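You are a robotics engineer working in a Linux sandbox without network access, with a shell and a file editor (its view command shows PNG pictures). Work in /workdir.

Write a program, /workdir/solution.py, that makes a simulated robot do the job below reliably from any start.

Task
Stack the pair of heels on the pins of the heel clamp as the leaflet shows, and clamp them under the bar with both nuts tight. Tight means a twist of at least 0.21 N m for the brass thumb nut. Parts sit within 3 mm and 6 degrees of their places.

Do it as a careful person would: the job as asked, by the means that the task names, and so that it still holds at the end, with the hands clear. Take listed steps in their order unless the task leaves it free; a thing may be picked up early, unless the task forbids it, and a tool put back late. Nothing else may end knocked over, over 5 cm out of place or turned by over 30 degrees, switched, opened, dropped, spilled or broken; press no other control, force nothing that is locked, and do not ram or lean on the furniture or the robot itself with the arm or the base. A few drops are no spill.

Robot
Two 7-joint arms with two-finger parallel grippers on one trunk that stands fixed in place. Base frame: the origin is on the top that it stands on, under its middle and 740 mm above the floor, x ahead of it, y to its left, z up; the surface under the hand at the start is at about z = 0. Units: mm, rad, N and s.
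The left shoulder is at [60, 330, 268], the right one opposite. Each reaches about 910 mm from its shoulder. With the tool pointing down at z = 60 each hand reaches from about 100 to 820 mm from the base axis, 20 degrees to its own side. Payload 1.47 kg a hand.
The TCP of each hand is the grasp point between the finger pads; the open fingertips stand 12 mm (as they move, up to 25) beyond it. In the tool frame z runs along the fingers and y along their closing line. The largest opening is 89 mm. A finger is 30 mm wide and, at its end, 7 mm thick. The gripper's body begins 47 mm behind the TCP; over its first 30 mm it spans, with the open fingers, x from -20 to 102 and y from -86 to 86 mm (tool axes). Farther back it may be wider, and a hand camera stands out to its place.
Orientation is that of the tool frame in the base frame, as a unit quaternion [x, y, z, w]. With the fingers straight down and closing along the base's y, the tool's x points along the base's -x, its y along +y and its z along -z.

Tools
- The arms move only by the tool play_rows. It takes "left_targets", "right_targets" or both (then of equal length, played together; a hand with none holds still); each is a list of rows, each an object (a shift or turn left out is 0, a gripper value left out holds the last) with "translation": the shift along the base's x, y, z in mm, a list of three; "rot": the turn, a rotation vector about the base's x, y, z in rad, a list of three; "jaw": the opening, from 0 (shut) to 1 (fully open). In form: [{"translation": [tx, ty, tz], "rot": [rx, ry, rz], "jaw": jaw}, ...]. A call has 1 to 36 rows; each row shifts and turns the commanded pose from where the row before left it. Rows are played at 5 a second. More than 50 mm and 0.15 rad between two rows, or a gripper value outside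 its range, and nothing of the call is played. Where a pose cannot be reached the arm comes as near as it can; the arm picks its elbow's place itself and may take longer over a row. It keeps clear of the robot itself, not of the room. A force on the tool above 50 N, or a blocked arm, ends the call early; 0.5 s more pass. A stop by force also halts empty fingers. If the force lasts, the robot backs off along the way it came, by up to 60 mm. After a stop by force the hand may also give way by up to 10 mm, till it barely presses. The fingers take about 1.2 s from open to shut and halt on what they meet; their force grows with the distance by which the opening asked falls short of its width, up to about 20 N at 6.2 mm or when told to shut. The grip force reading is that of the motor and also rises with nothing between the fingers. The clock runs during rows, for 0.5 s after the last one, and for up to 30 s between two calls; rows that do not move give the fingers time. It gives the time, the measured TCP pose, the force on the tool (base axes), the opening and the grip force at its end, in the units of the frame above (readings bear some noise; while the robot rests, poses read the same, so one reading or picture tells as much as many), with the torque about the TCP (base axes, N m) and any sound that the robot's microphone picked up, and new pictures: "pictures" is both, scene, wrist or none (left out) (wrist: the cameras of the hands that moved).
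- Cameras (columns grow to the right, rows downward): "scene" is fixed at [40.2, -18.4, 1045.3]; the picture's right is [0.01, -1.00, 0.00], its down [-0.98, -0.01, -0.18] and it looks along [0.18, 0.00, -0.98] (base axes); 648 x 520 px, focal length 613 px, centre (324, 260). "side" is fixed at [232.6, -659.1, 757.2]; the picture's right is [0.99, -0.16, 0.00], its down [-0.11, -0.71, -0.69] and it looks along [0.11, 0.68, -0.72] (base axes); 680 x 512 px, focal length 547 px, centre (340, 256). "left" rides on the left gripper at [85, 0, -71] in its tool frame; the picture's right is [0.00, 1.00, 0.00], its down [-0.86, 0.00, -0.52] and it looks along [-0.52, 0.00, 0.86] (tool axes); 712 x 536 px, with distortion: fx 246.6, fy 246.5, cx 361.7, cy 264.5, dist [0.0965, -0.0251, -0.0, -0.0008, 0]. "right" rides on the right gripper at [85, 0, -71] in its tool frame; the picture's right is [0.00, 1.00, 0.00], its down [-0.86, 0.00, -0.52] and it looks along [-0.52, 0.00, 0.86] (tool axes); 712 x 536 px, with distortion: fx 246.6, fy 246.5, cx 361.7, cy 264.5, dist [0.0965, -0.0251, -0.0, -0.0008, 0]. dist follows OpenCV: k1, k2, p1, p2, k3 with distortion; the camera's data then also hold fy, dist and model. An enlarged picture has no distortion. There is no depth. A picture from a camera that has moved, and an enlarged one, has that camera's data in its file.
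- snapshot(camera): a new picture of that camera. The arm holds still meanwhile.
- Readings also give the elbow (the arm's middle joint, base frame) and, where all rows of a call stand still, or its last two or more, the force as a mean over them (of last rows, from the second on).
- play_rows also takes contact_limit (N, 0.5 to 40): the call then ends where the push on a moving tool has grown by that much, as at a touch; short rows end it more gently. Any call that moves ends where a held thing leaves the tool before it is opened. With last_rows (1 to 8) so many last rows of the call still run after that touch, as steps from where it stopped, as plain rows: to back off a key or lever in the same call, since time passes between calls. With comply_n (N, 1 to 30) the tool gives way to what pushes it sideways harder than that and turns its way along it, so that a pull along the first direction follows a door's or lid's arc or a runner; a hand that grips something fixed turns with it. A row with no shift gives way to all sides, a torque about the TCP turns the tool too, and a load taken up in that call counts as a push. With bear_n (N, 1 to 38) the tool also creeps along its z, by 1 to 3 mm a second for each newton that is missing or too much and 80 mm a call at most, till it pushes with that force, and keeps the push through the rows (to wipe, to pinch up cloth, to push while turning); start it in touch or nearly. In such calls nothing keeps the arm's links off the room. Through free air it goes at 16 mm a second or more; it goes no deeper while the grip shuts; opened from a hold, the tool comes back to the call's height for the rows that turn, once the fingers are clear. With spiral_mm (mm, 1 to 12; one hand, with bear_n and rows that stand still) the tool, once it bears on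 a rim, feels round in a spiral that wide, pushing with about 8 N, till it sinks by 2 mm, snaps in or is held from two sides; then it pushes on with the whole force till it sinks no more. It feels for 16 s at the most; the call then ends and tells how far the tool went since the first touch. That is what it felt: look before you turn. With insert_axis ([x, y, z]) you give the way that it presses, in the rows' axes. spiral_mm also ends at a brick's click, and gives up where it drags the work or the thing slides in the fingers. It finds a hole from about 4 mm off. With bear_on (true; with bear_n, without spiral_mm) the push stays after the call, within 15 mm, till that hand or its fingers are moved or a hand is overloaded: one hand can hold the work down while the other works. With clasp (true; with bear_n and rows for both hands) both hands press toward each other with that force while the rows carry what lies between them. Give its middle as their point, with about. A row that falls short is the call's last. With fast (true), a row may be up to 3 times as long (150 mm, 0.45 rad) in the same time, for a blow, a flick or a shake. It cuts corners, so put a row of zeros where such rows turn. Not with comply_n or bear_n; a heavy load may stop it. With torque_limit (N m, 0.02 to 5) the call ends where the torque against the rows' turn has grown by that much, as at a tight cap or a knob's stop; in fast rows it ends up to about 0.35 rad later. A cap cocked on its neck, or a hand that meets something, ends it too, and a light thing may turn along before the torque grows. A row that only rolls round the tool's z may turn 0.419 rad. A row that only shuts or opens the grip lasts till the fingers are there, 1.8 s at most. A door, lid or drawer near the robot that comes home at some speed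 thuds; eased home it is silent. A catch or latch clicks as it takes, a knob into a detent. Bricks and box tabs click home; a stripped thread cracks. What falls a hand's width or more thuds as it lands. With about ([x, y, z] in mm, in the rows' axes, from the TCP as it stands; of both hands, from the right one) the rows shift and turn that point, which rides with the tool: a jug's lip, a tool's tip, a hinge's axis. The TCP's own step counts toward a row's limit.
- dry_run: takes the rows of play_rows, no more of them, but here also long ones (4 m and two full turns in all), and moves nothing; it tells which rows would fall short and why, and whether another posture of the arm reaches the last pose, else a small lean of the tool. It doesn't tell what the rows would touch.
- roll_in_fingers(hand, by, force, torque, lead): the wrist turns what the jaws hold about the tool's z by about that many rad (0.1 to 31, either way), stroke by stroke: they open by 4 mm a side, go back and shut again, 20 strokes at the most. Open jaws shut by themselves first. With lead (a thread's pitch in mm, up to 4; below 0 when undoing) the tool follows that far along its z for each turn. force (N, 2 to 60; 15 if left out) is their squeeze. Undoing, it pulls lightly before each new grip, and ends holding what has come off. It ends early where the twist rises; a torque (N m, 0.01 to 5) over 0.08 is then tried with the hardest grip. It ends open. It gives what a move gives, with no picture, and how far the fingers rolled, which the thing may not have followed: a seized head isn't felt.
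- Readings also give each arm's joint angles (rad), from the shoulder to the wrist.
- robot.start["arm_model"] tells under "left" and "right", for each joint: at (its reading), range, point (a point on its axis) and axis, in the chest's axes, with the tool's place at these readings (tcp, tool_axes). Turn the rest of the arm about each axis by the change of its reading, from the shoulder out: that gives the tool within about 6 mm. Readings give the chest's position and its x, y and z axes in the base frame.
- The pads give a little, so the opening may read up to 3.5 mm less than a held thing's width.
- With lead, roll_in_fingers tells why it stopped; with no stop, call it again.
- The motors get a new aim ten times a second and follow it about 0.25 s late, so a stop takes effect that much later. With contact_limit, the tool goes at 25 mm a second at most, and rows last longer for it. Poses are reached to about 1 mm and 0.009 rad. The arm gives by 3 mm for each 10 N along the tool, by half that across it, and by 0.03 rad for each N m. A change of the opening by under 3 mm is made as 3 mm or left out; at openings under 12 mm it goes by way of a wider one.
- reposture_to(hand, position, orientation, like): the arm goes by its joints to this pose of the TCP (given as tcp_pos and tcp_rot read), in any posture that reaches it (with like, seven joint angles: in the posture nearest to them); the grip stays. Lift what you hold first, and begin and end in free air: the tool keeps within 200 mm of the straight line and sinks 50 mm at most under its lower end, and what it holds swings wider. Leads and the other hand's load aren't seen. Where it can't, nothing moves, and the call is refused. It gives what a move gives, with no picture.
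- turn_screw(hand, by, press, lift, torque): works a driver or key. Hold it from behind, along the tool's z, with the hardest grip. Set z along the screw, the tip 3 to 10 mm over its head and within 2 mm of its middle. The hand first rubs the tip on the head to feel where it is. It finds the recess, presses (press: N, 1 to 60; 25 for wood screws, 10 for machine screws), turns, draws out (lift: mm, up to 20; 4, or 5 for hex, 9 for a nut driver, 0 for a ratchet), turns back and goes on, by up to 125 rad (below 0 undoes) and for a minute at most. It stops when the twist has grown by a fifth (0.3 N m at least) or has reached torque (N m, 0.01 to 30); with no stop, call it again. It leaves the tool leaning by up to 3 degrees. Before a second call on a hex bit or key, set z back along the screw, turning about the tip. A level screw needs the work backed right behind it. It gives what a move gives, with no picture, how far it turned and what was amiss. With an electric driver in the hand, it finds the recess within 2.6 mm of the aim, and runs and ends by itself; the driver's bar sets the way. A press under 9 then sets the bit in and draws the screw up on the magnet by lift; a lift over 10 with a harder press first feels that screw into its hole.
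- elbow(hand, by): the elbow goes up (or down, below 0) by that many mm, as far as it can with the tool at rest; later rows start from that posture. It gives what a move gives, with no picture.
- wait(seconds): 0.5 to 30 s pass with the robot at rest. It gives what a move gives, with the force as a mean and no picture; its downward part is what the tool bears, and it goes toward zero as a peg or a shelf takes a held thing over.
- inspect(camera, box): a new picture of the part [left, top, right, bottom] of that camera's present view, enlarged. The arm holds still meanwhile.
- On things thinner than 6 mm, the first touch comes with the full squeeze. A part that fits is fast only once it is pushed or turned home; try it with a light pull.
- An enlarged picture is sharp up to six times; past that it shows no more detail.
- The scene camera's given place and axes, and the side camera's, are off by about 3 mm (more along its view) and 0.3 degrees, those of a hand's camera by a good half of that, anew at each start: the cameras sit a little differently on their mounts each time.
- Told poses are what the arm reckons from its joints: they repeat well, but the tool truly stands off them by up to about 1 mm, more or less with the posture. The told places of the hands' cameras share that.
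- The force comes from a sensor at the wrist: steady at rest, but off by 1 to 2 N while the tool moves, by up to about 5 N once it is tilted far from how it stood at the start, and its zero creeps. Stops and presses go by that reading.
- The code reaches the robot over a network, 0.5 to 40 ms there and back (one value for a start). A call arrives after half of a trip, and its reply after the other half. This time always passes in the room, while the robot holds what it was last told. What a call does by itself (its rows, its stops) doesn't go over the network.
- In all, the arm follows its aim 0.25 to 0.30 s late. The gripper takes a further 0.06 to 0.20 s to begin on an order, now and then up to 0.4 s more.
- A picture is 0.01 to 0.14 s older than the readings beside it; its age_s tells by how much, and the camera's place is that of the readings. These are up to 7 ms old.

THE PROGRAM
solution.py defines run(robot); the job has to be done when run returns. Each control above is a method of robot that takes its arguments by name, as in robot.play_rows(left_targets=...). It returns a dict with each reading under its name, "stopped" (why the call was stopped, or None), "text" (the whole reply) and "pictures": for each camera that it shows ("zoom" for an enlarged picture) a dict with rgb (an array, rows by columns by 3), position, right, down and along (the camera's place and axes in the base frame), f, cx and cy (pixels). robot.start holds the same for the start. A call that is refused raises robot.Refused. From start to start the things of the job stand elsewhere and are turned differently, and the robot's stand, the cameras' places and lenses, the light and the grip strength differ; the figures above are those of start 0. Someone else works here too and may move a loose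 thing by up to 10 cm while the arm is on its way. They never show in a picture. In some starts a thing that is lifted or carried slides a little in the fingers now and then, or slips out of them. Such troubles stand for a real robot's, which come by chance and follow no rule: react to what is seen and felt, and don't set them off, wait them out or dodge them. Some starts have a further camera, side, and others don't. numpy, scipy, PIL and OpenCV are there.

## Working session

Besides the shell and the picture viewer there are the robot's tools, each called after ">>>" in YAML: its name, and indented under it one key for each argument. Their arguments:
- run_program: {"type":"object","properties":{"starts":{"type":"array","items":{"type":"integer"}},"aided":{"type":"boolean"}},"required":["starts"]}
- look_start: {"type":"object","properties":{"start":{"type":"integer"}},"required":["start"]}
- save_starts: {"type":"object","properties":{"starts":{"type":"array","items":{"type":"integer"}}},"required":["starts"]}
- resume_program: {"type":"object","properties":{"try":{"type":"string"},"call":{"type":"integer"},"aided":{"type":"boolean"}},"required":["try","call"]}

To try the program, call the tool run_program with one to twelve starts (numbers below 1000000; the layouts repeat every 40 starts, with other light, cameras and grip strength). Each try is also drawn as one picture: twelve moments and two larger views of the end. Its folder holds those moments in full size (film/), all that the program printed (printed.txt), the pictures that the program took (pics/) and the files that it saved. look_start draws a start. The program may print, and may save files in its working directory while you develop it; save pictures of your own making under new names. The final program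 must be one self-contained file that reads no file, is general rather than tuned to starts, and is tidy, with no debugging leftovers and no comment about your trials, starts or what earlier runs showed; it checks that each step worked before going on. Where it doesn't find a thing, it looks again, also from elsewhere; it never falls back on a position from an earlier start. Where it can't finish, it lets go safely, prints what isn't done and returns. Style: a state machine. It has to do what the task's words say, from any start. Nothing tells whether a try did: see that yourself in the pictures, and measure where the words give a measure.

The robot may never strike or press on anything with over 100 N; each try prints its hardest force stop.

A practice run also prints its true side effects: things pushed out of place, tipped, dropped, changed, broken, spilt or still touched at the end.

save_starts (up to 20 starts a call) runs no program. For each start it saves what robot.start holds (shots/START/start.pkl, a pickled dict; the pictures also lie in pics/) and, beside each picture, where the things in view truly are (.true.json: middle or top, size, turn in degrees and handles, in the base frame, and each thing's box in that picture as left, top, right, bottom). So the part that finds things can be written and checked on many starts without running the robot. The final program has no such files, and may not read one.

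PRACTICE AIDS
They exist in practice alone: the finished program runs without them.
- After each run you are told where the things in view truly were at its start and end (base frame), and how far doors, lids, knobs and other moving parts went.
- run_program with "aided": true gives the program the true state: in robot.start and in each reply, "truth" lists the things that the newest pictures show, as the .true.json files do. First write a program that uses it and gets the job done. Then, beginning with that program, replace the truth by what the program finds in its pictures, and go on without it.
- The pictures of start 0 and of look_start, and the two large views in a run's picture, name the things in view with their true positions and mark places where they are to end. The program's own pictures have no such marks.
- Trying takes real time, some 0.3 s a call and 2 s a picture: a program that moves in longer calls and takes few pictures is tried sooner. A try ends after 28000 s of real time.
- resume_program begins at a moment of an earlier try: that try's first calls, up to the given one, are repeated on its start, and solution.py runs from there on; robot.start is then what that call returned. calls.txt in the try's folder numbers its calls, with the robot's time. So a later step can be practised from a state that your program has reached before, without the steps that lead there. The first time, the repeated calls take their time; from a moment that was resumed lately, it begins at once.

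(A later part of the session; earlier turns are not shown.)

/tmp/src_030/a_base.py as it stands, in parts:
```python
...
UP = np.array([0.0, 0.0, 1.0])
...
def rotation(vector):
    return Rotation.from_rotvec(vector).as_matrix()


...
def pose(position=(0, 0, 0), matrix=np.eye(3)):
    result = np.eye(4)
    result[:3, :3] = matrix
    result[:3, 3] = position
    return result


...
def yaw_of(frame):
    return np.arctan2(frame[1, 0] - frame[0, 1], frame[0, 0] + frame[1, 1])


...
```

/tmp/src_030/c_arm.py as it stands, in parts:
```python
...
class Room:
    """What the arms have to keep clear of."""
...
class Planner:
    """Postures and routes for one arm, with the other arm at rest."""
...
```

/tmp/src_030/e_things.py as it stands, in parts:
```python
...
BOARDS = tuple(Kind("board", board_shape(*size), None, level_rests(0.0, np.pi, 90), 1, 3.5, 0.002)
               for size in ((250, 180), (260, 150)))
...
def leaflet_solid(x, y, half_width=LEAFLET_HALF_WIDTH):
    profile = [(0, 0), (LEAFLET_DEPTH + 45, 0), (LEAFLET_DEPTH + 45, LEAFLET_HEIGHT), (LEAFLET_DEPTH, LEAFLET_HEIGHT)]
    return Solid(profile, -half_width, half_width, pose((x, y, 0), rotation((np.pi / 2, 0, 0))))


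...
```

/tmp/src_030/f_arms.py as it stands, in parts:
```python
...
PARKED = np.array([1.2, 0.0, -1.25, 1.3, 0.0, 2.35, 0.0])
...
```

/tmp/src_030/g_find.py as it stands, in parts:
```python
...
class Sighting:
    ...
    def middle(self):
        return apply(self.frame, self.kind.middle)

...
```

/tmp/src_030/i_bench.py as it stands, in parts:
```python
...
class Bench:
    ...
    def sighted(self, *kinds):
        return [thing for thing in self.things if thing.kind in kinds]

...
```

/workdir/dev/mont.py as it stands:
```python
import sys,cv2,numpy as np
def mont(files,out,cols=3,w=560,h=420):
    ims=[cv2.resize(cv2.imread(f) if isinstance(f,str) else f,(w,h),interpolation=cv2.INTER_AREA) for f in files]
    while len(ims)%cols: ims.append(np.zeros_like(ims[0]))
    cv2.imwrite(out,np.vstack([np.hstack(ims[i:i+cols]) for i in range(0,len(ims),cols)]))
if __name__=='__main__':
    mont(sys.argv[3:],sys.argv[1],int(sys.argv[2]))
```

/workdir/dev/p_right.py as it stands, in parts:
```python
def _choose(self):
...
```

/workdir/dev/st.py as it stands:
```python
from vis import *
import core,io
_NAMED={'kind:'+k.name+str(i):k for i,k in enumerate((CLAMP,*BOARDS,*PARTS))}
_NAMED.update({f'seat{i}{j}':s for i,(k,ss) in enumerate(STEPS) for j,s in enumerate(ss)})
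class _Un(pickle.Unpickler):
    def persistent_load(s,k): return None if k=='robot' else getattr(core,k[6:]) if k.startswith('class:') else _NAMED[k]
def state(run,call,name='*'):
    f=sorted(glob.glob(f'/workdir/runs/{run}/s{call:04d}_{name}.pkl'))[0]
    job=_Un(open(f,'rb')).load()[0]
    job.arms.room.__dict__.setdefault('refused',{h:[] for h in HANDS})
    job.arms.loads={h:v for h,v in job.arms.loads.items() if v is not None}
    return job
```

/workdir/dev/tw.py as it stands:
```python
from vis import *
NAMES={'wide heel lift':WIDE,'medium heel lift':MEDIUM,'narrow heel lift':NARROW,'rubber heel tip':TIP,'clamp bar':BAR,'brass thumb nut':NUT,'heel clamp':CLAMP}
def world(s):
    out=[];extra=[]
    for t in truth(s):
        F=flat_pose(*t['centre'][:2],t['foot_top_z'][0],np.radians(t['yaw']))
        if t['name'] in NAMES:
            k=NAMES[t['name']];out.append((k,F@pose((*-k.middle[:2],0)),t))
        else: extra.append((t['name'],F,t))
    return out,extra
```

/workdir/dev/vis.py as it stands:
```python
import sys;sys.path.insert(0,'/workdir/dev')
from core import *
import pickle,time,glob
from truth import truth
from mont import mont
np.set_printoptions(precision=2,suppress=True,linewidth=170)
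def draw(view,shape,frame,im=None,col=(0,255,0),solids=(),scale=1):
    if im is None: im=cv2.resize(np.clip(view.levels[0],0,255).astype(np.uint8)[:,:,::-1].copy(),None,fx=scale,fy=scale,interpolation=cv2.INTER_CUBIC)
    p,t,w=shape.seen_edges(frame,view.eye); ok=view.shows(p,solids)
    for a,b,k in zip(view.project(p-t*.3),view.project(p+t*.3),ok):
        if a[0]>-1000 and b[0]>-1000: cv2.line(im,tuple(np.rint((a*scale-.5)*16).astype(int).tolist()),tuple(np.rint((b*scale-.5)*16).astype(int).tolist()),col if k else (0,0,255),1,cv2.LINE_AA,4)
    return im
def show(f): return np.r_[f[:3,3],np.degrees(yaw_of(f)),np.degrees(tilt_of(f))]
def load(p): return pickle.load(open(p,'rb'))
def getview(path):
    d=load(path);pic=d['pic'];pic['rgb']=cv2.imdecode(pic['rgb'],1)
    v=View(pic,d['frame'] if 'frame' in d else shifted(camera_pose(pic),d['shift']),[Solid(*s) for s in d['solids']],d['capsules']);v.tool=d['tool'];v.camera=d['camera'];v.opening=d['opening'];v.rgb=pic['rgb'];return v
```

View /workdir/view/a.png

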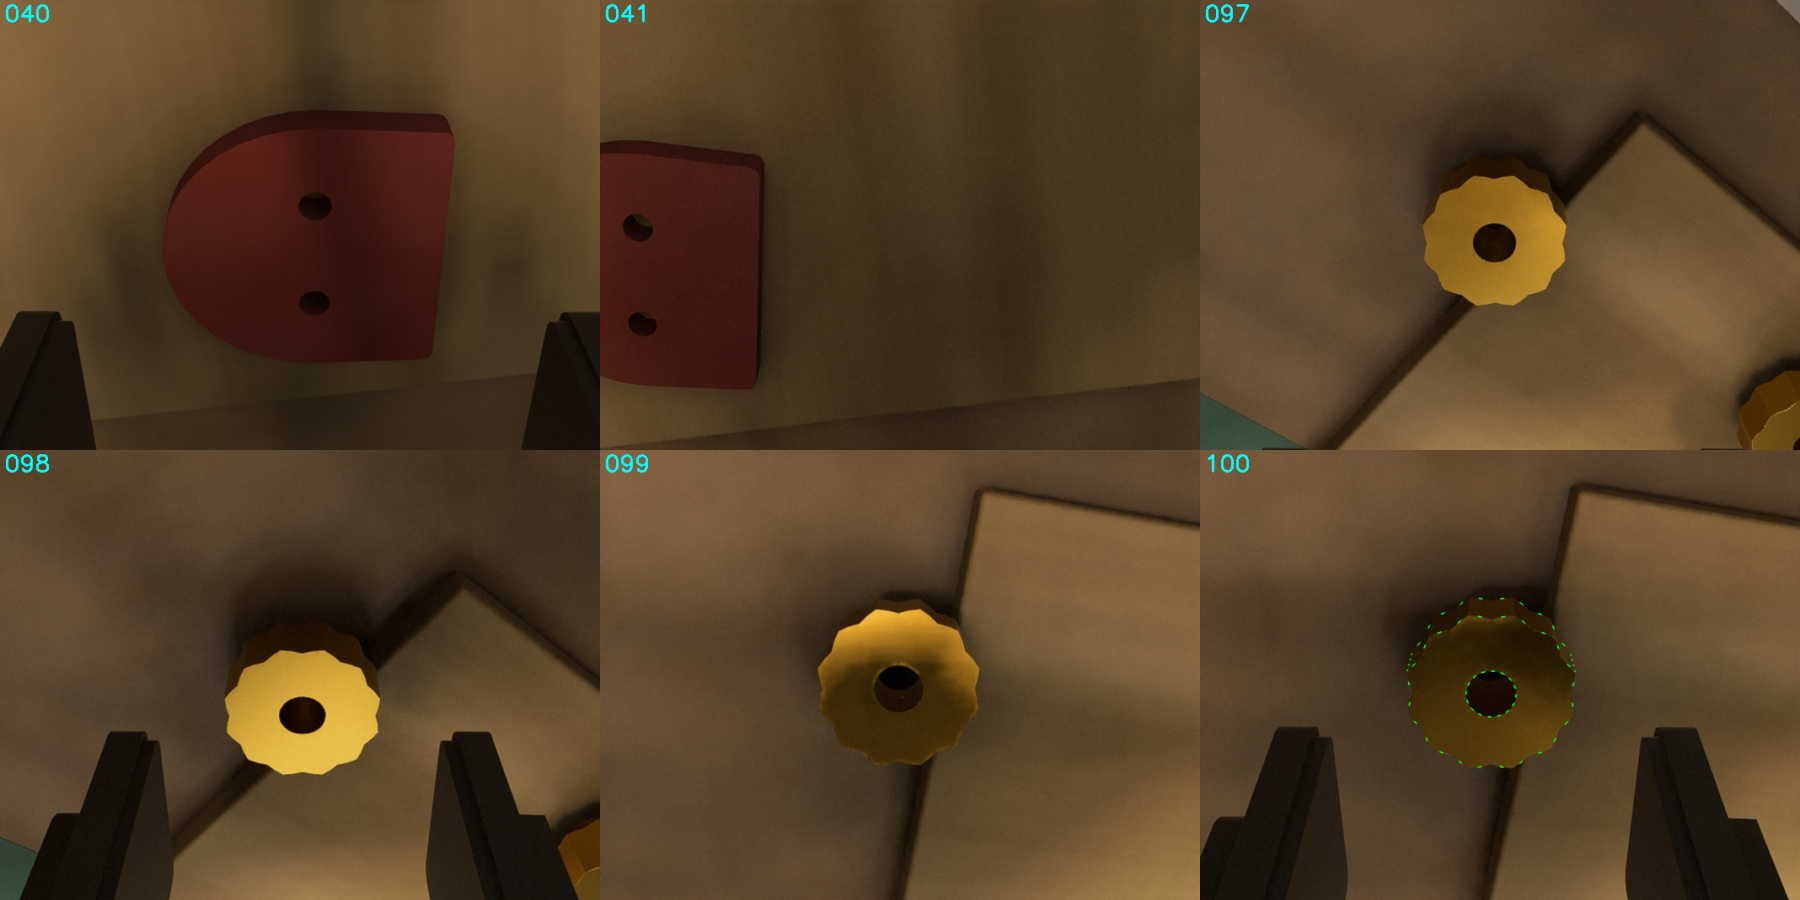

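```bash
cd /workdir/dev; cat > t44.py <<'EOF'
from st import *
import re
for run in sorted(glob.glob('/workdir/runs/030_*'))+sorted(glob.glob('/workdir/runs/027_*')):
    f=sorted(glob.glob(run+'/s*_choose.pkl'))[0];c=int(f.split('/s')[-1][:4])
    j=state(run.split('/')[-1],c,'choose')
    s=int(run.split('start')[1])
    print(run[-12:],[(t.middle[:2].round().tolist(),round(float(t.kind.high[0])),round(float(np.degrees(yaw_of(t.frame)))),round(t.score,2)) for t in j.bench.sighted(*BOARDS)])
EOF
python3 t44.py; grep -n "fit board" ../runs/030_start211/log.txt ../runs/030_start206/log.txt; cat truth.py
```

```text
030_start204 [([292.0, -532.0], 130, 0, np.float64(0.81)), ([293.0, -42.0], 125, 0, np.float64(0.73))]
030_start206 [([293.0, -130.0], 130, 0, np.float64(0.89)), ([300.0, 353.0], 125, 0, np.float64(0.71))]
030_start207 [([292.0, -230.0], 130, 0, np.float64(0.88)), ([298.0, 253.0], 125, 175, np.float64(0.81))]
030_start208 [([294.0, -481.0], 130, 0, np.float64(0.84)), ([294.0, 9.0], 125, 180, np.float64(0.86))]
030_start211 [([287.0, -483.0], 130, 1, np.float64(0.75)), ([293.0, 10.0], 125, 180, np.float64(0.8))]
030_start214 [([287.0, -443.0], 130, 0, np.float64(0.9)), ([287.0, 59.0], 125, 172, np.float64(0.76))]
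030_start215 [([293.0, -431.0], 130, 0, np.float64(0.78)), ([306.0, 61.0], 125, 0, np.float64(0.89))]
030_start219 [([292.0, -479.0], 130, 0, np.float64(0.9)), ([300.0, -6.0], 125, 2, np.float64(0.82))]
030_start223 [([297.0, -246.0], 130, 3, np.float64(0.89)), ([293.0, 260.0], 125, 0, np.float64(0.75))]
030_start225 [([292.0, -431.0], 130, 0, np.float64(0.71)), ([292.0, 59.0], 125, 0, np.float64(0.76))]
030_start231 [([295.0, -330.0], 130, 0, np.float64(0.93)), ([286.0, 180.0], 125, 1, np.float64(0.84))]
030_start238 [([292.0, -530.0], 130, 0, np.float64(0.76)), ([291.0, -40.0], 125, 0, np.float64(0.71))]
027_start161 [([293.0, -429.0], 130, 0, np.float64(0.64)), ([283.0, 64.0], 125, 0, np.float64(0.79))]
027_start162 [([296.0, -598.0], 130, 0, np.float64(0.91)), ([297.0, -104.0], 125, 179, np.float64(0.82))]
027_start164 [([294.0, -528.0], 130, 180, np.float64(0.8)), ([293.0, -36.0], 125, 0, np.float64(0.76))]
027_start169 [([293.0, -530.0], 130, 0, np.float64(0.8)), ([296.0, -43.0], 125, 1, np.float64(0.73))]
027_start171 [([286.0, -483.0], 130, 1, np.float64(0.75)), ([292.0, 10.0], 125, 0, np.float64(0.78))]
027_start173 [([293.0, -529.0], 130, 0, np.float64(0.76)), ([293.0, -39.0], 125, -180, np.float64(0.83))]
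027_start174 [([288.0, -442.0], 130, 0, np.float64(0.89)), ([286.0, 59.0], 125, 172, np.float64(0.82))]
027_start176 [([234.0, -460.0], 130, 175, np.float64(0.78)), ([236.0, 25.0], 125, 7, np.float64(0.7))]
027_start179 [([294.0, -480.0], 130, 0, np.float64(0.89)), ([303.0, -5.0], 125, 2, np.float64(0.74))]
027_start182 [([292.0, -230.0], 130, 0, np.float64(0.85)), ([288.0, 267.0], 125, 1, np.float64(0.79))]
027_start185 [([294.0, -431.0], 130, 0, np.float64(0.73)), ([295.0, 61.0], 125, 0, np.float64(0.8))]
027_start194 [([296.0, -516.0], 130, 4, np.float64(0.81)), ([297.0, -35.0], 125, 3, np.float64(0.81))]
../runs/030_start211/log.txt:8:   fit board v[8] [ 286.95 -483.17   -2.29    1.03    0.3 ] sup0.75 seen0.99 moved[-0.11  0.12 -0.69] 0.3
../runs/030_start211/log.txt:28:   fit board v[18] [292.55  10.43  -1.76 179.94   0.13] sup0.80 seen1.00 moved[ 0.17  0.03 -0.19] 0.1
../runs/030_start206/log.txt:9:   fit board v[8] [ 292.49 -129.73   -1.93    0.03    0.13] sup0.89 seen1.00 moved[ 0.09 -0.04 -0.44] 0.1
../runs/030_start206/log.txt:31:   fit board v[16] [300.48 353.29  -2.75  -0.12   0.1 ] sup0.71 seen1.00 moved[ 0.04 -0.44 -1.75] 0.1
import json,glob,numpy as np
def truth(s):
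    out=[]
    for c in ['scene','side','left','right']:
        try: T=json.load(open(f'/workdir/shots/{s}/pics/000_{c}.true.json'))['things']
        except FileNotFoundError: continue
        for t in T:
            if 'size' in t and not any(o['name']==t['name'] and o['centre']==t['centre'] for o in out): out.append(t)
    return out
if __name__=='__main__':
    sizes={}
    for s in range(40):
        T=truth(s)
        L=f'{s} n={len(T)} '
        for t in T:
            sizes.setdefault(t['name'],set()).add(tuple(t['size']))
            if t['name'] in('heel clamp','heel leaflet','clamp bar'): L+=f"{t['name'].split()[-1][:4]}{[int(x) for x in t['centre'][:2]]}@{int(t['yaw'])} "
        for t in T:
            if t['tilt']: L+=f"| {t['name'].split()[0]} {t['name'].split()[-1]} t{t['tilt']} z{t['foot_top_z']} "
        print(L)
    print(sizes)
```

```bash
cd /workdir; grep -n -B9 -A14 "!! Setback something" runs/030_start225/log.txt | cut -c1-230; echo; grep -n -B16 -A8 "no clear way" runs/030_start223/log.txt | cut -c1-230
```

```text
282-   c196 t309.6 repo r   -> [301.1, -609.0, 213.2] F[0.1, 0.2, 0.1] T[-0.03, 0.01, 0.0] o62.8 g0.1 
283-   c197 t310.7 repo r   -> [140.6, -492.9, 127.0] F[-1.0, 0.3, 0.2] T[-0.03, -0.12, -0.08] o62.8 g0.0 
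284-   c198 t311.6 play r n1 d[0. 0. 0.] r[0. 0. 0.] jaw58  -> [141.1, -492.9, 126.6] F[-0.4, 0.6, -0.3] T[-0.04, -0.07, -0.03] o57.6 g0.1 
285-   fit rubber tip v[78] [ 155.04 -409.28    6.41    2.59   15.33] sup0.94 seen1.00 moved[-0.27  1.26  0.87] 3.6
286-   c200 t313.2 play r n4 d[  1.95  44.87 -68.36] r[ 0.5 -3.3 -1.1]  -> [142.9, -448.4, 58.0] F[-0.4, 0.4, -0.3] T[-0.02, -0.07, -0.03] o57.6 g0.0 
287-   fit rubber tip v[79] [ 154.8  -409.15    5.93    2.77   16.08] sup0.83 seen0.94 moved[-0.24  0.13 -0.48] 1.4
288-== grasp c201 t313.2 cpu95 rubber tip 
289-   c202 t315.0 play r n1 d[-0.02  1.89 -4.12] r[ 1.2 -0.7  0.3]  -> [143.1, -446.0, 54.7] F[-0.2, 0.7, -0.3] T[-0.04, -0.04, -0.01] o57.6 g0.1 
290-   c203 t318.2 play r n12 d[  5.33  24.88 -22.55] r[0. 0. 0.] {'contact_limit': 5.0} -> [147.1, -423.5, 34.0] F[-0.1, 1.0, 0.9] T[-0.03, 0.0, 0.0] o57.6 g0.1 stopped in row 12 (right hand): the force on the tool changed by as 
291:!! Setback something is in the fingers' way at the rubber tip
292-== recover c203 t318.2 cpu96 rubber tip 
293-   c204 t320.5 play r n8 d[ 0.    0.   93.03] r[0. 0. 0.]  -> [146.7, -424.0, 126.6] F[-0.4, 1.0, -0.3] T[-0.06, -0.06, -0.05] o57.6 g0.0 
294-== choose c204 t320.5 cpu96 rubber tip 
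295-!! Setback no hand can take up a rubber tip as it seems to lie
296-== recover c204 t320.5 cpu100 rubber tip 
297-== search c204 t320.5 cpu100 rubber tip 
298-   c205 t327.7 repo r   -> [378.3, -404.8, 546.8] F[0.1, 1.1, 0.6] T[0.01, 0.06, -0.14] o57.6 g0.1 
299-   c206 t330.1 repo r   -> [342.1, -596.0, 488.7] F[0.4, 0.1, 0.8] T[0.09, 0.1, -0.05] o57.6 g0.0 
300-   c207 t332.5 repo r   -> [153.8, -408.6, 230.1] F[0.2, -0.1, 0.1] T[0.01, 0.01, 0.01] o57.6 g0.0 
301-   fit rubber tip v[81] [ 155.25 -409.05    6.39    2.86   15.19] sup0.83 seen1.00 moved[ 1.36 -0.27  3.01] 2.4
302-== choose c209 t332.5 cpu102 rubber tip 
303-== examine c209 t332.5 cpu110 rubber tip right grip6.7 cost11.0 ASIDE
304-   c210 t346.8 repo r   -> [134.2, -493.0, 129.1] F[-0.3, 1.0, -0.3] T[-0.07, -0.06, -0.03] o57.6 g0.0 
305-   c211 t347.5 play r n1 d[0. 0. 0.] r[0. 0. 0.] jaw58  -> [134.3, -493.0, 129.3] F[-0.3, 0.6, -0.5] T[-0.01, -0.06, -0.02] o57.6 g0.1 

263-   fit assembly v[74] [170.77  86.56  46.13 172.93   0.23] sup0.82 seen0.77 moved[-0.16 -0.01  0.14] 0.16
264-   fit assembly v[74] [170.76  86.56  46.13 172.93   0.24] sup0.81 seen0.77 moved[-0.01 -0.    0.  ] 0.01
265-   fit rubber tip v[74] [170.76  86.56  46.13 172.93   0.24] sup0.81 seen0.77 moved[-0.16 -0.01  0.14] 0.2
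266-   fit assembly v[75] [214.59  81.78  -0.62 172.77   0.13] sup0.75 seen0.70 moved[0.31 0.35 0.45] 0.19
267-== insert c189 t309.2 cpu88 rubber tip 
268-   c190 t310.7 play r n1 d[ 0.41  0.27 -1.19] r[-0.1 -0.1  0.2]  -> [170.9, 87.3, 69.5] F[-0.3, 0.2, 0.1] T[-0.04, -0.04, -0.01] o45.9 g23.2 
269-   c191 t312.5 play r n6 d[ 0.   0.  -8.8] r[0. 0. 0.] {'contact_limit': 9.0} -> [170.5, 87.8, 62.9] F[-2.8, -2.4, 6.1] T[-0.04, 0.11, 0.02] o45.9 g23.9 
270-   c192 t314.1 play r n1 d[0. 0. 0.] r[0. 0. 0.] jaw56  -> [170.5, 87.7, 63.0] F[-0.3, 0.3, 0.3] T[-0.05, -0.05, 0.0] o56.3 g0.1 
271-   c193 t315.6 play r n5 d[ 0.    0.   52.72] r[0. 0. 0.]  -> [170.5, 87.0, 113.0] F[-0.3, 0.0, 0.1] T[-0.01, -0.06, 0.01] o56.3 g0.0 
272-== check c193 t315.6 cpu88 rubber tip 
273-   fit rubber tip v[76] [171.04  87.55  37.92 172.58   0.05] sup0.90 seen1.00 moved[ 0.04  0.04 -0.31] 0.4
274-== choose c194 t315.6 cpu89 rubber tip 
275-== choose c194 t315.6 cpu89 rubber tip 
276-== examine c194 t315.6 cpu91 rubber tip left grip0.0 cost2.3
277-   c195 t320.0 repo r   -> [401.4, -83.9, 284.5] F[-0.1, 0.5, 0.0] T[-0.09, -0.01, 0.01] o56.3 g0.1 
278-   c196 t321.7 repo r   -> [367.8, -345.6, 474.9] F[-0.1, 0.2, 0.1] T[-0.03, 0.01, 0.0] o56.3 g0.1 
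279:!! Setback there is no clear way for the left arm
280-== recover c196 t321.7 cpu91 rubber tip 
281-== choose c196 t321.7 cpu91 rubber tip 
282-== examine c196 t321.7 cpu92 rubber tip right grip0.0 cost2.2
283-   c197 t324.8 repo r   -> [435.5, -54.7, 472.0] F[0.4, -0.4, 0.1] T[0.02, 0.02, 0.02] o56.3 g0.0 
284-   c198 t326.5 repo r   -> [434.3, 83.8, 495.3] F[0.5, -0.3, 0.5] T[-0.09, 0.01, 0.09] o56.3 g0.0 
285-   c199 t329.0 repo r   -> [115.3, -202.6, 124.4] F[-0.4, 0.6, -0.3] T[-0.08, -0.05, -0.01] o56.3 g0.0 
286-   c200 t330.0 play r n1 d[0. 0. 0.] r[0. 0. 0.] jaw62  -> [115.0, -201.5, 124.9] F[-0.2, 0.3, 0.0] T[-0.05, -0.03, 0.0] o62.4 g0.1 
287-   fit rubber tip v[77] [ 114.55 -201.19    0.09   66.05    0.16] sup0.90 seen1.00 moved[-1.07  0.5   0.02] 0.2
```

```bash
cd /workdir; grep -n -B14 -A8 "!! Setback the clamp" runs/030_start238/log.txt | cut -c1-200; echo; grep -n -B32 -A22 "turn freely" runs/030_start238/log.txt | cut -c1-210
```

```text
323-   c218 t342.7 play r n1 d[-0.09 -0.46 -4.37] r[ 0.3  0.1 -0.1]  -> [355.8, -599.8, 67.8] F[0.2, 0.8, 0.7] T[-0.12, 0.07, 0.0] o37.9 g0.1 
324-   c219 t345.6 play r n12 d[ -0.    -0.06 -34.  ] r[ 0.  0. -0.] {'contact_limit': 5.0} -> [355.7, -599.8, 34.0] F[-0.1, 0.7, 0.4] T[-0.11, 0.02, 0.02] o37.9 g0.0 
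325-   c220 t347.0 play r n1 d[0. 0. 0.] r[0. 0. 0.] jaw0  -> [355.7, -599.8, 34.0] F[0.1, 0.8, 0.5] T[-0.12, 0.04, 0.01] o23.9 g27.6 
326-   c221 t347.7 play r n1 d[ 0.  0. 10.] r[ 0.  0. -0.]  -> [355.3, -599.7, 44.2] F[0.1, 0.6, -1.4] T[-0.05, 0.07, 0.01] o23.9 g27.4 
327-   c222 t349.7 play r n7 d[ 0.01  0.15 78.71] r[ 0.  0. -0.]  -> [355.9, -600.3, 122.7] F[-0.2, 0.4, -1.4] T[-0.06, 0.0, 0.0] o23.9 g28.0 
328-== carry c222 t349.7 cpu96 bar 
329-   c223 t353.2 repo r   -> [398.2, -678.2, 229.9] F[-0.1, 0.6, -1.9] T[-0.02, 0.02, -0.03] o23.9 g28.1 
330-   refused reposture_to was refused: it found no way there; nothing moved
331-   c224 t354.4 repo r   -> [461.0, -535.8, 222.2] F[-0.3, -0.5, -0.9] T[0.06, 0.09, 0.03] o23.9 g28.5 
332-   c225 t356.3 repo r   -> [444.0, -400.3, 186.9] F[0.1, 0.2, -1.5] T[-0.03, 0.08, -0.02] o23.9 g28.2 
333-   c226 t358.6 repo r   -> [261.9, -311.4, 122.3] F[0.1, 0.4, -1.1] T[-0.08, 0.04, 0.01] o23.9 g27.6 
334-== align c226 t358.6 cpu97 bar 
335-   fit bar v[86] [ 261.73 -304.73   95.91  -87.25    0.27] sup0.86 seen0.72 moved[ 0.11 -1.25  0.06] 0.2
336-   fit assembly v[87] [ 261.4  -302.02   -1.3   -87.61    0.15] sup0.66 seen0.27 moved[ 0.15  0.51 -1.32] 0.05
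337:!! Setback the clamp is not where it was
338-== recover c228 t358.6 cpu97 bar 
339-== search c228 t358.6 cpu97 bar 
340-   c229 t363.9 repo r   -> [472.9, -113.6, 349.9] F[0.1, 0.6, -1.2] T[-0.06, 0.1, -0.07] o23.9 g28.1 
341-   refused reposture_to was refused: it found no way there; nothing moved
342-   c230 t365.0 repo r   -> [505.5, -172.1, 411.9] F[-0.1, -0.2, -1.9] T[0.02, 0.01, 0.0] o23.9 g28.1 
343-   c231 t366.2 repo r   -> [497.2, -245.0, 435.8] F[0.1, -0.8, -2.3] T[0.04, -0.01, 0.05] o23.9 g27.8 
344-   c232 t368.7 repo r   -> [261.4, -302.7, 229.8] F[0.1, 0.6, -1.2] T[-0.09, 0.03, 0.01] o23.9 g28.0 
345-   fit assembly v[88] [ 281.4  -412.56   -0.17   82.18    0.  ] sup0.15 seen0.78 moved[-1.37  0.34 -0.17] 1.82
--
368-   fit assembly v[91] [ 190.96 -254.25   -0.37   92.47    0.  ] sup0.16 seen0.96 moved[ 2.66  3.35 -0.37] 0.53
369-   fit assembly v[92] [ 261.35 -302.48   -0.81  -87.44    0.14] sup0.79 seen1.00 moved[ 0.63  0.25 -0.62] 0.18
370-   fit assembly v[92] [ 261.35 -302.47   -0.81  -87.44    0.14] sup0.79 seen1.00 moved[ 0.63  0.25 -0.61] 0.18
371-   fit assembly v[92] [ 261.36 -302.57   -0.97  -87.43    0.23] sup0.79 seen1.00 moved[ 0.   -0.1  -0.16] 0.09
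372-   fit clamp v[92] [ 261.36 -302.57   -0.97  -87.43    0.23] sup0.79 seen1.00 moved[ 0.63  0.15 -0.77] 0.3
373-== carry c241 t383.4 cpu110 bar 
374-   c242 t391.5 repo r   -> [344.3, 65.0, 359.6] F[-0.5, 0.8, -1.1] T[-0.09, 0.04, -0.06] o23.9 g27.7 
375-   refused reposture_to was refused: it found no way there; nothing moved
376-   c243 t392.7 repo r   -> [433.9, -38.9, 310.1] F[-0.4, 0.1, -1.4] T[-0.04, 0.05, -0.05] o23.9 g28.4 
377-   c244 t394.6 repo r   -> [445.8, -160.2, 229.1] F[-0.2, 0.3, -1.0] T[-0.04, 0.1, -0.03] o23.9 g27.4 
378-   c245 t396.2 repo r   -> [261.2, -296.0, 122.4] F[0.0, 0.1, -1.2] T[0.01, 0.04, 0.02] o23.9 g27.6 
379-== align c245 t396.2 cpu111 bar 
380-   fit bar v[93] [ 261.51 -302.79   96.04   92.7     0.41] sup0.84 seen0.73 moved[-0.07 -0.13  0.02] 0.6
381-   fit assembly v[94] [ 261.18 -303.17   -1.11  -87.58    0.26] sup0.69 seen0.27 moved[-0.18 -0.6  -0.14] 0.16
382:!! Setback the clamp is not where it was
383-== recover c247 t396.2 cpu112 bar 
384-== search c247 t396.2 cpu112 bar 
385-   refused reposture_to was refused: it found no way there; nothing moved
386-   c248 t398.5 repo r   -> [447.2, -295.4, 191.1] F[-0.6, -0.1, -1.8] T[0.0, -0.02, -0.03] o23.9 g27.9 
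387-   refused reposture_to was refused: it found no way there; nothing moved
388-   c249 t399.6 repo r   -> [486.3, -256.8, 263.3] F[0.5, 0.4, -1.8] T[0.0, 0.08, -0.02] o23.9 g27.9 
389-   c250 t400.8 repo r   -> [476.1, -208.0, 319.0] F[-0.2, -0.1, -1.9] T[0.03, 0.03, -0.02] o23.9 g28.0 
390-   c251 t403.9 repo r   -> [261.3, -303.4, 229.6] F[0.1, 0.3, -1.2] T[-0.05, 0.05, 0.01] o23.9 g27.6 

727-== turn_back c485 t890.0 cpu201 thumb nut 
728-   c486 t891.7 play r n1 d[0. 0. 0.] r[0. 0. 0.] jaw37  -> [264.1, -406.8, 87.6] F[-0.4, 0.6, -0.1] T[-0.09, -0.03, 0.01] o36.8 g0.1 
729-   c487 t898.0 play r n29 d[0.   0.   0.78] r[ -0.   0. 225.]  -> [264.5, -406.6, 87.9] F[-0.3, 0.8, 0.0] T[-0.13, -0.01, -0.01] o36.8 g0.0 
730-== run_down c487 t898.0 cpu201 thumb nut 
731-   fit thumb nut v[149] [ 264.56 -406.39   59.41    7.9     0.33] sup0.85 seen1.00 moved[0.28 0.3  0.13] 7.9
732-   c489 t899.0 play r n1 d[ 0.32  0.31 -0.65] r[ 0.  0. -0.]  -> [264.4, -406.6, 87.8] F[-0.5, 0.7, -0.1] T[-0.11, -0.04, -0.01] o36.8 g0.0 
733-   c490 t900.4 play r n1 d[0. 0. 0.] r[0. 0. 0.] jaw0  -> [264.6, -406.7, 87.0] F[-0.4, 0.8, 0.1] T[-0.13, 0.01, -0.01] o27.6 g27.7 
734-   c491 t906.7 play r n29 d[ 0.    0.   -0.78] r[   0.   -0. -225.] {'torque_limit': 0.12} -> [264.6, -406.9, 86.3] F[0.4, -4.5, -0.1] T[-0.05, -0.04, 0.04] o27.6 g27.8 
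735-== turn_back c491 t906.7 cpu201 thumb nut 
736-   c492 t908.3 play r n1 d[0. 0. 0.] r[0. 0. 0.] jaw37  -> [264.6, -406.9, 86.3] F[-0.4, 0.7, -0.1] T[-0.12, -0.03, 0.0] o36.8 g0.1 
737-   c493 t914.7 play r n29 d[0.   0.   0.78] r[ -0.   0. 225.]  -> [264.8, -406.7, 87.2] F[-0.2, 0.5, -0.3] T[-0.06, 0.01, 0.0] o36.8 g0.0 
738-== run_down c493 t914.7 cpu201 thumb nut 
739-   fit thumb nut v[150] [ 264.42 -406.33   58.64   -7.61    0.58] sup0.87 seen1.00 moved[-0.13  0.06  0.01] 7.6
740-   c495 t915.6 play r n1 d[-0.1  -0.11 -0.77] r[ 0.  0. -0.]  -> [264.4, -406.8, 86.1] F[-0.4, 0.5, -0.4] T[-0.06, -0.02, 0.0] o36.8 g0.1 
741-   c496 t917.0 play r n1 d[0. 0. 0.] r[0. 0. 0.] jaw0  -> [264.3, -406.8, 86.0] F[-1.2, 0.9, -0.2] T[-0.08, -0.02, 0.0] o27.6 g27.9 
742-   c497 t923.3 play r n29 d[ 0.    0.   -0.78] r[   0.   -0. -225.] {'torque_limit': 0.12} -> [264.1, -406.9, 85.2] F[1.8, -0.2, 0.0] T[-0.19, 0.04, 0.02] o27.6 g28.3 
743-== turn_back c497 t923.3 cpu201 thumb nut 
744-   c498 t924.5 play r n1 d[0. 0. 0.] r[0. 0. 0.] jaw37  -> [264.6, -406.9, 86.3] F[0.0, 0.7, -0.4] T[-0.1, 0.03, 0.0] o36.8 g0.1 
745-   c499 t930.8 play r n29 d[0.   0.   0.78] r[ -0.   0. 225.]  -> [264.7, -406.5, 86.3] F[-0.2, 0.5, -0.5] T[-0.07, 0.01, -0.01] o36.8 g0.1 
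746-== run_down c499 t930.8 cpu202 thumb nut 
747-   fit thumb nut v[151] [ 264.26 -406.45   57.87    7.89    0.33] sup0.87 seen1.00 moved[-0.17 -0.12  0.02] 7.9
748-   c501 t931.9 play r n1 d[-0.12 -0.13 -0.77] r[ 0.  0. -0.]  -> [264.7, -406.6, 86.2] F[-0.4, 0.1, -0.3] T[-0.02, -0.01, -0.01] o36.8 g0.1 
749-   c502 t933.0 play r n1 d[0. 0. 0.] r[0. 0. 0.] jaw0  -> [264.4, -406.6, 84.8] F[-1.3, 0.7, -0.3] T[-0.08, 0.05, 0.0] o27.6 g28.0 
750-   c503 t939.4 play r n29 d[ 0.    0.   -0.78] r[   0.   -0. -225.] {'torque_limit': 0.12} -> [263.9, -407.0, 84.3] F[-1.3, 0.4, -0.4] T[-0.25, -0.12, -0.02] o27.6 g27.5 
751-== turn_back c503 t939.4 cpu202 thumb nut 
752-   c504 t940.3 play r n1 d[0. 0. 0.] r[0. 0. 0.] jaw37  -> [265.0, -406.9, 86.0] F[-0.4, 0.5, -0.1] T[-0.08, -0.02, 0.0] o36.8 g0.0 
753-   c505 t946.7 play r n29 d[0.   0.   0.78] r[ -0.   0. 225.]  -> [264.2, -406.8, 85.4] F[0.1, 0.4, 0.3] T[-0.06, 0.05, 0.0] o36.8 g0.0 
754-== run_down c505 t946.7 cpu202 thumb nut 
755-   fit thumb nut v[152] [ 264.12 -406.49   57.2    -7.24    0.46] sup0.86 seen1.00 moved[-0.14 -0.04  0.11] 7.3
756-   c507 t947.7 play r n1 d[-0.2  -0.01 -0.67] r[ 0.  0. -0.]  -> [264.1, -407.0, 85.4] F[-0.1, 0.6, -0.2] T[-0.08, 0.02, 0.01] o36.8 g0.0 
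757-   c508 t949.0 play r n1 d[0. 0. 0.] r[0. 0. 0.] jaw0  -> [264.2, -407.0, 85.4] F[-0.5, 0.1, 0.1] T[-0.04, -0.07, -0.01] o27.6 g28.2 
758-   c509 t953.6 play r n29 d[ 0.    0.   -0.78] r[   0.   -0. -225.] {'torque_limit': 0.12} -> [264.3, -406.8, 84.8] F[1.4, 1.4, -0.1] T[-0.06, 0.22, -0.05] o27.6 g28.1 stopped in row 20 (right hand): the to
759:!! Setback the nut does not turn freely (stopped in row 20 (right hand): the torque grew by the amount asked; the commanded pose is now the measured one)
760-== recover c509 t953.6 cpu202 thumb nut 
761-   c510 t954.7 play r n1 d[0. 0. 0.] r[0. 0. 0.] jaw37  -> [264.4, -406.8, 84.8] F[-0.2, 0.7, 0.0] T[-0.1, 0.0, -0.01] o36.8 g0.1 
762-   c511 t955.9 play r n3 d[ 0.    0.   33.46] r[0. 0. 0.]  -> [263.7, -406.5, 118.3] F[-0.3, 0.4, -0.6] T[-0.06, 0.0, 0.01] o36.8 g0.1 
763-== choose c511 t955.9 cpu202 thumb nut 
764-== engage c511 t955.9 cpu202 thumb nut 
765-   c512 t962.6 repo r   -> [265.0, -407.2, 142.8] F[-0.4, 0.8, -0.4] T[-0.11, 0.0, 0.0] o36.8 g0.0 
766-   c513 t963.3 play r n1 d[0. 0. 0.] r[0. 0. 0.] jaw37  -> [265.0, -407.2, 142.8] F[-0.2, 0.7, -0.2] T[-0.1, 0.03, 0.0] o36.8 g0.1 
767-   fit thumb nut v[153] [ 264.13 -406.5    56.9    -0.4     0.43] sup0.86 seen1.00 moved[ 0.01 -0.01 -0.3 ] 0.6
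768-   c515 t964.6 play r n2 d[ -0.87   0.7  -38.17] r[-0.1  0.3 -0. ]  -> [263.6, -406.4, 104.2] F[-0.3, 0.6, -0.3] T[-0.1, -0.01, 0.01] o36.8 g0.1 
769-   fit thumb nut v[154] [ 264.11 -406.55   56.69   -0.51    0.43] sup0.85 seen1.00 moved[-0.02 -0.05 -0.21] 0.7
770-   c517 t967.3 play r n9 d[ -0.02  -0.05 -20.21] r[ 0. -0.  0.] {'contact_limit': 5.0} -> [264.3, -406.2, 83.9] F[-0.5, 0.6, -0.3] T[-0.09, -0.05, 0.01] o36.8 g0.2 
771-== run_down c517 t967.3 cpu206 thumb nut 
772-   fit thumb nut v[155] [ 264.35 -406.42   56.38   -0.75    0.4 ] sup0.85 seen1.00 moved[ 0.24  0.13 -0.3 ] 0.8
773-   c519 t968.3 play r n1 d[ 0.24  0.13 -0.3 ] r[0. 0. 0.]  -> [264.4, -406.2, 84.0] F[-0.5, 0.5, -0.3] T[-0.07, -0.05, 0.01] o36.8 g0.1 
774-   c520 t969.5 play r n1 d[0. 0. 0.] r[0. 0. 0.] jaw0  -> [264.6, -406.3, 84.1] F[0.4, 0.3, -0.3] T[-0.09, -0.03, -0.05] o28.8 g28.0 
775-   c521 t970.7 play r n36 d[ 0.    0.   -0.56] r[  -0.    0. -162.] {'torque_limit': 0.12} -> [264.7, -406.2, 83.6] F[-0.7, -0.4, -0.2] T[0.0, -0.07, -0.15] o27.6 g27.9 stopped in row 4 (right hand): the to
776-== tighten c521 t970.7 cpu207 thumb nut 
777-   c522 t971.6 play r n2 d[ 0.   -0.   -0.01] r[-0.  0. -2.]  -> [264.7, -406.2, 83.6] F[-0.4, -1.1, -0.1] T[-0.01, 0.05, 0.05] o27.6 g28.0 
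778-   c523 t972.6 play r n2 d[ 0.   -0.   -0.01] r[ 0.  0. -2.]  -> [264.7, -406.2, 83.5] F[0.8, -0.9, -0.6] T[-0.09, 0.14, 0.18] o27.6 g28.1 
779-   c524 t973.5 play r n2 d[ 0.   -0.   -0.01] r[-0.  0. -2.]  -> [264.7, -406.3, 83.4] F[-1.8, 2.7, 1.5] T[-0.22, -0.28, 0.22] o27.6 g28.0 
780-   c525 t974.5 play r n2 d[ 0.   -0.   -0.01] r[-0. -0. -2.]  -> [264.7, -406.3, 83.4] F[0.8, -1.5, -0.4] T[0.01, 0.22, 0.13] o27.6 g27.6 
781-   c526 t975.4 play r n2 d[ 0.   -0.   -0.01] r[ 0. -0. -2.]  -> [264.7, -406.3, 83.4] F[-1.9, 0.7, 0.2] T[-0.04, -0.23, 0.21] o27.6 g28.4 
```

```bash
cd /workdir/dev; cat sub.py; cat t8.py; python3 - <<'EOF'
from vis import *
import time
room=Room();room.solids=[leaflet_solid(390.,0.,900.)]
pl=Planner('right',room,PARKED)
for x in (240,280,320):
  for z in (150,190,230,270):
    out=[]
    for roll in np.arange(8)*np.pi/4:
        R=rotation((0,roll,0))@np.array([[0,0,1.],[1,0,0],[0,1,0]]).T  # x up, y fwd, z left
        tool=pose((x,-21,z),R)
        r=pl.run([tool@pose(-130*UP),tool])
        out.append('  - ' if r is None else f'{r.cost:4.1f}')
    print(x,z,*out)
EOF
```

```text
def sub(path, old, new):
    s=open(path).read(); assert s.count(old)==1,(path,old,s.count(old)); open(path,'w').write(s.replace(old,new))
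from tw import *
import os
class R: Refused=Exception
def truthframe(k,F,t,boards):
    """rough true pose; tilted parts lean on the nearest board edge"""
    if not t['tilt']: return F
    if k is NUT and S0[0] in NT: return NT[S0[0]]
    mid=np.array(t['centre']);tl=np.radians(t['tilt'])
    b=min(boards,key=lambda b:norm(b.middle-mid));loc=apply(inverse(b.frame),mid)[:2];g=np.abs(loc)-b.kind.high[:2];ax=g.argmax();out=b.frame[:3,ax]*np.sign(loc[ax])
    G=turned(F,np.cross(UP,out)*tl,apply(F,k.middle));return shifted(G,UP*(0.2-k.shape.corners(G)[:,2].min())) if k is not BAR else shifted(F,UP*(8-F[2,3]))
S0=[0];NT={int(n.split(':')[0]):f for n,f in load('/workdir/dev/nutT.pkl')[0].items() if n.endswith(':14')}
def setup(s):
    S0[0]=s
    W,X=world(s);r=R();r.start=load(f'shots/{s}/start.pkl');J=Job(r);A=J.arms;B=J.bench
    t=[t for n,F,t in X if 'leaf' in n][0];A.room.solids=[leaflet_solid(t['centre'][0]-96.5,t['centre'][1])];B.middle=t['centre'][1]
    for h in HANDS:
        q=PARKED+np.array([-1,0,1,0,0,0,0])*float(os.environ.get('SPLIT',0));T=tool_pose(h,q)
        A.readings[h+'_joint angles']=q;A.readings[h+'_tcp_pos']=T[:3,3];A.readings[h+'_tcp_rot']=Rotation.from_matrix(T[:3,:3]).as_quat()
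    A.room.take_in(np.array([F[:3,3] for k,F,t in W]),200)
    boards=[Sighting(BOARDS[0 if 'lift' in n else 1],F@flat_pose(0,0,0,np.pi/2),1) for n,F,t in X if 'board' in n]
    B.things=boards+[Sighting(k,truthframe(k,F,t,boards),1) for k,F,t in W];return J
if __name__=='__main__':
  for s in (map(int,sys.argv[2:]) if len(sys.argv)>2 else range(int(sys.argv[1]),40,2)):
    J=setup(s);B=J.bench;A=J.arms;L=f'{s}';t0=time.time()
    for _ in range(16):
        kind,seats=B.next_step()
        if kind is None or not B.sighted(kind):break
        for J.aside,J.part in itertools.product((False,True),B.sighted(kind)):
            J.plan=J.plan_aside() if J.aside else J.plan_mounting()
            if J.plan:break
        p=J.plan
        if not p: L+=f' NONE({kind.name}{J.part.middle.round()})';B.things.remove(J.part);B.mounted.append((kind,seats[0]));continue
        B.things.remove(J.part)
        pl=plan_placing(A,p.hand,kind,p.grip,resting_goals(J.part,p.grip,B.free_spots(J.part)) if J.aside else J.seat_goals(),B.solids(),p.run.last)
        L+=f' {p.hand[0]}{p.grip.cost:.1f}/{p.cost:.1f}'
        if not A.planner(p.hand).route(A.joints(p.hand),p.run.first):L+='NOROUTE1'
        if not A.planner(p.hand,kind.points(p.grip.held)).route(p.run.last,pl.run.first):L+='NOROUTE2'
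        if J.aside: L+=f'ASIDE{J.part.middle[:2].round()}>{show(pl.goal).round()}';J.part.frame=levelled(pl.goal,apply(pl.goal,kind.middle));B.things.append(J.part)
        else: B.mounted.append((kind,min(seats,key=lambda seat: apart(B.clamp.frame@seat,pl.goal)[0])))
    print(L,f'({time.time()-t0:.0f}s)',flush=True)
240 150  2.8  1.7  1.7  1.8  1.8  1.8  1.7  1.7
240 190  0.9  0.9  0.9  0.9  1.2  0.9  0.9  1.5
240 230  0.7  0.6  0.5  0.5  1.2  0.6  1.9  2.0
240 270  1.6  0.9  0.9  0.9   -   0.9  2.0  1.8
280 150   -   0.2  0.2  0.2  1.1  0.2  0.2  0.2
280 190  0.3  0.3  0.3  0.3  0.4  0.3  0.3  0.3
280 230  0.4  0.4  0.4  0.4  1.1  0.4  0.5  0.4
280 270  0.6  0.6  0.6  0.6  1.2  0.6  0.9  0.6
320 150  0.7  0.1  0.1  0.6  1.0  0.1  0.1  0.1
320 190  0.3  0.2  0.2  0.2  0.2  0.2  0.1  0.1
320 230  0.2  0.2  0.2  0.2  0.2  0.2  0.2  0.3
320 270  0.2  0.2  0.2  0.2  0.2  0.2  0.2  0.6
```

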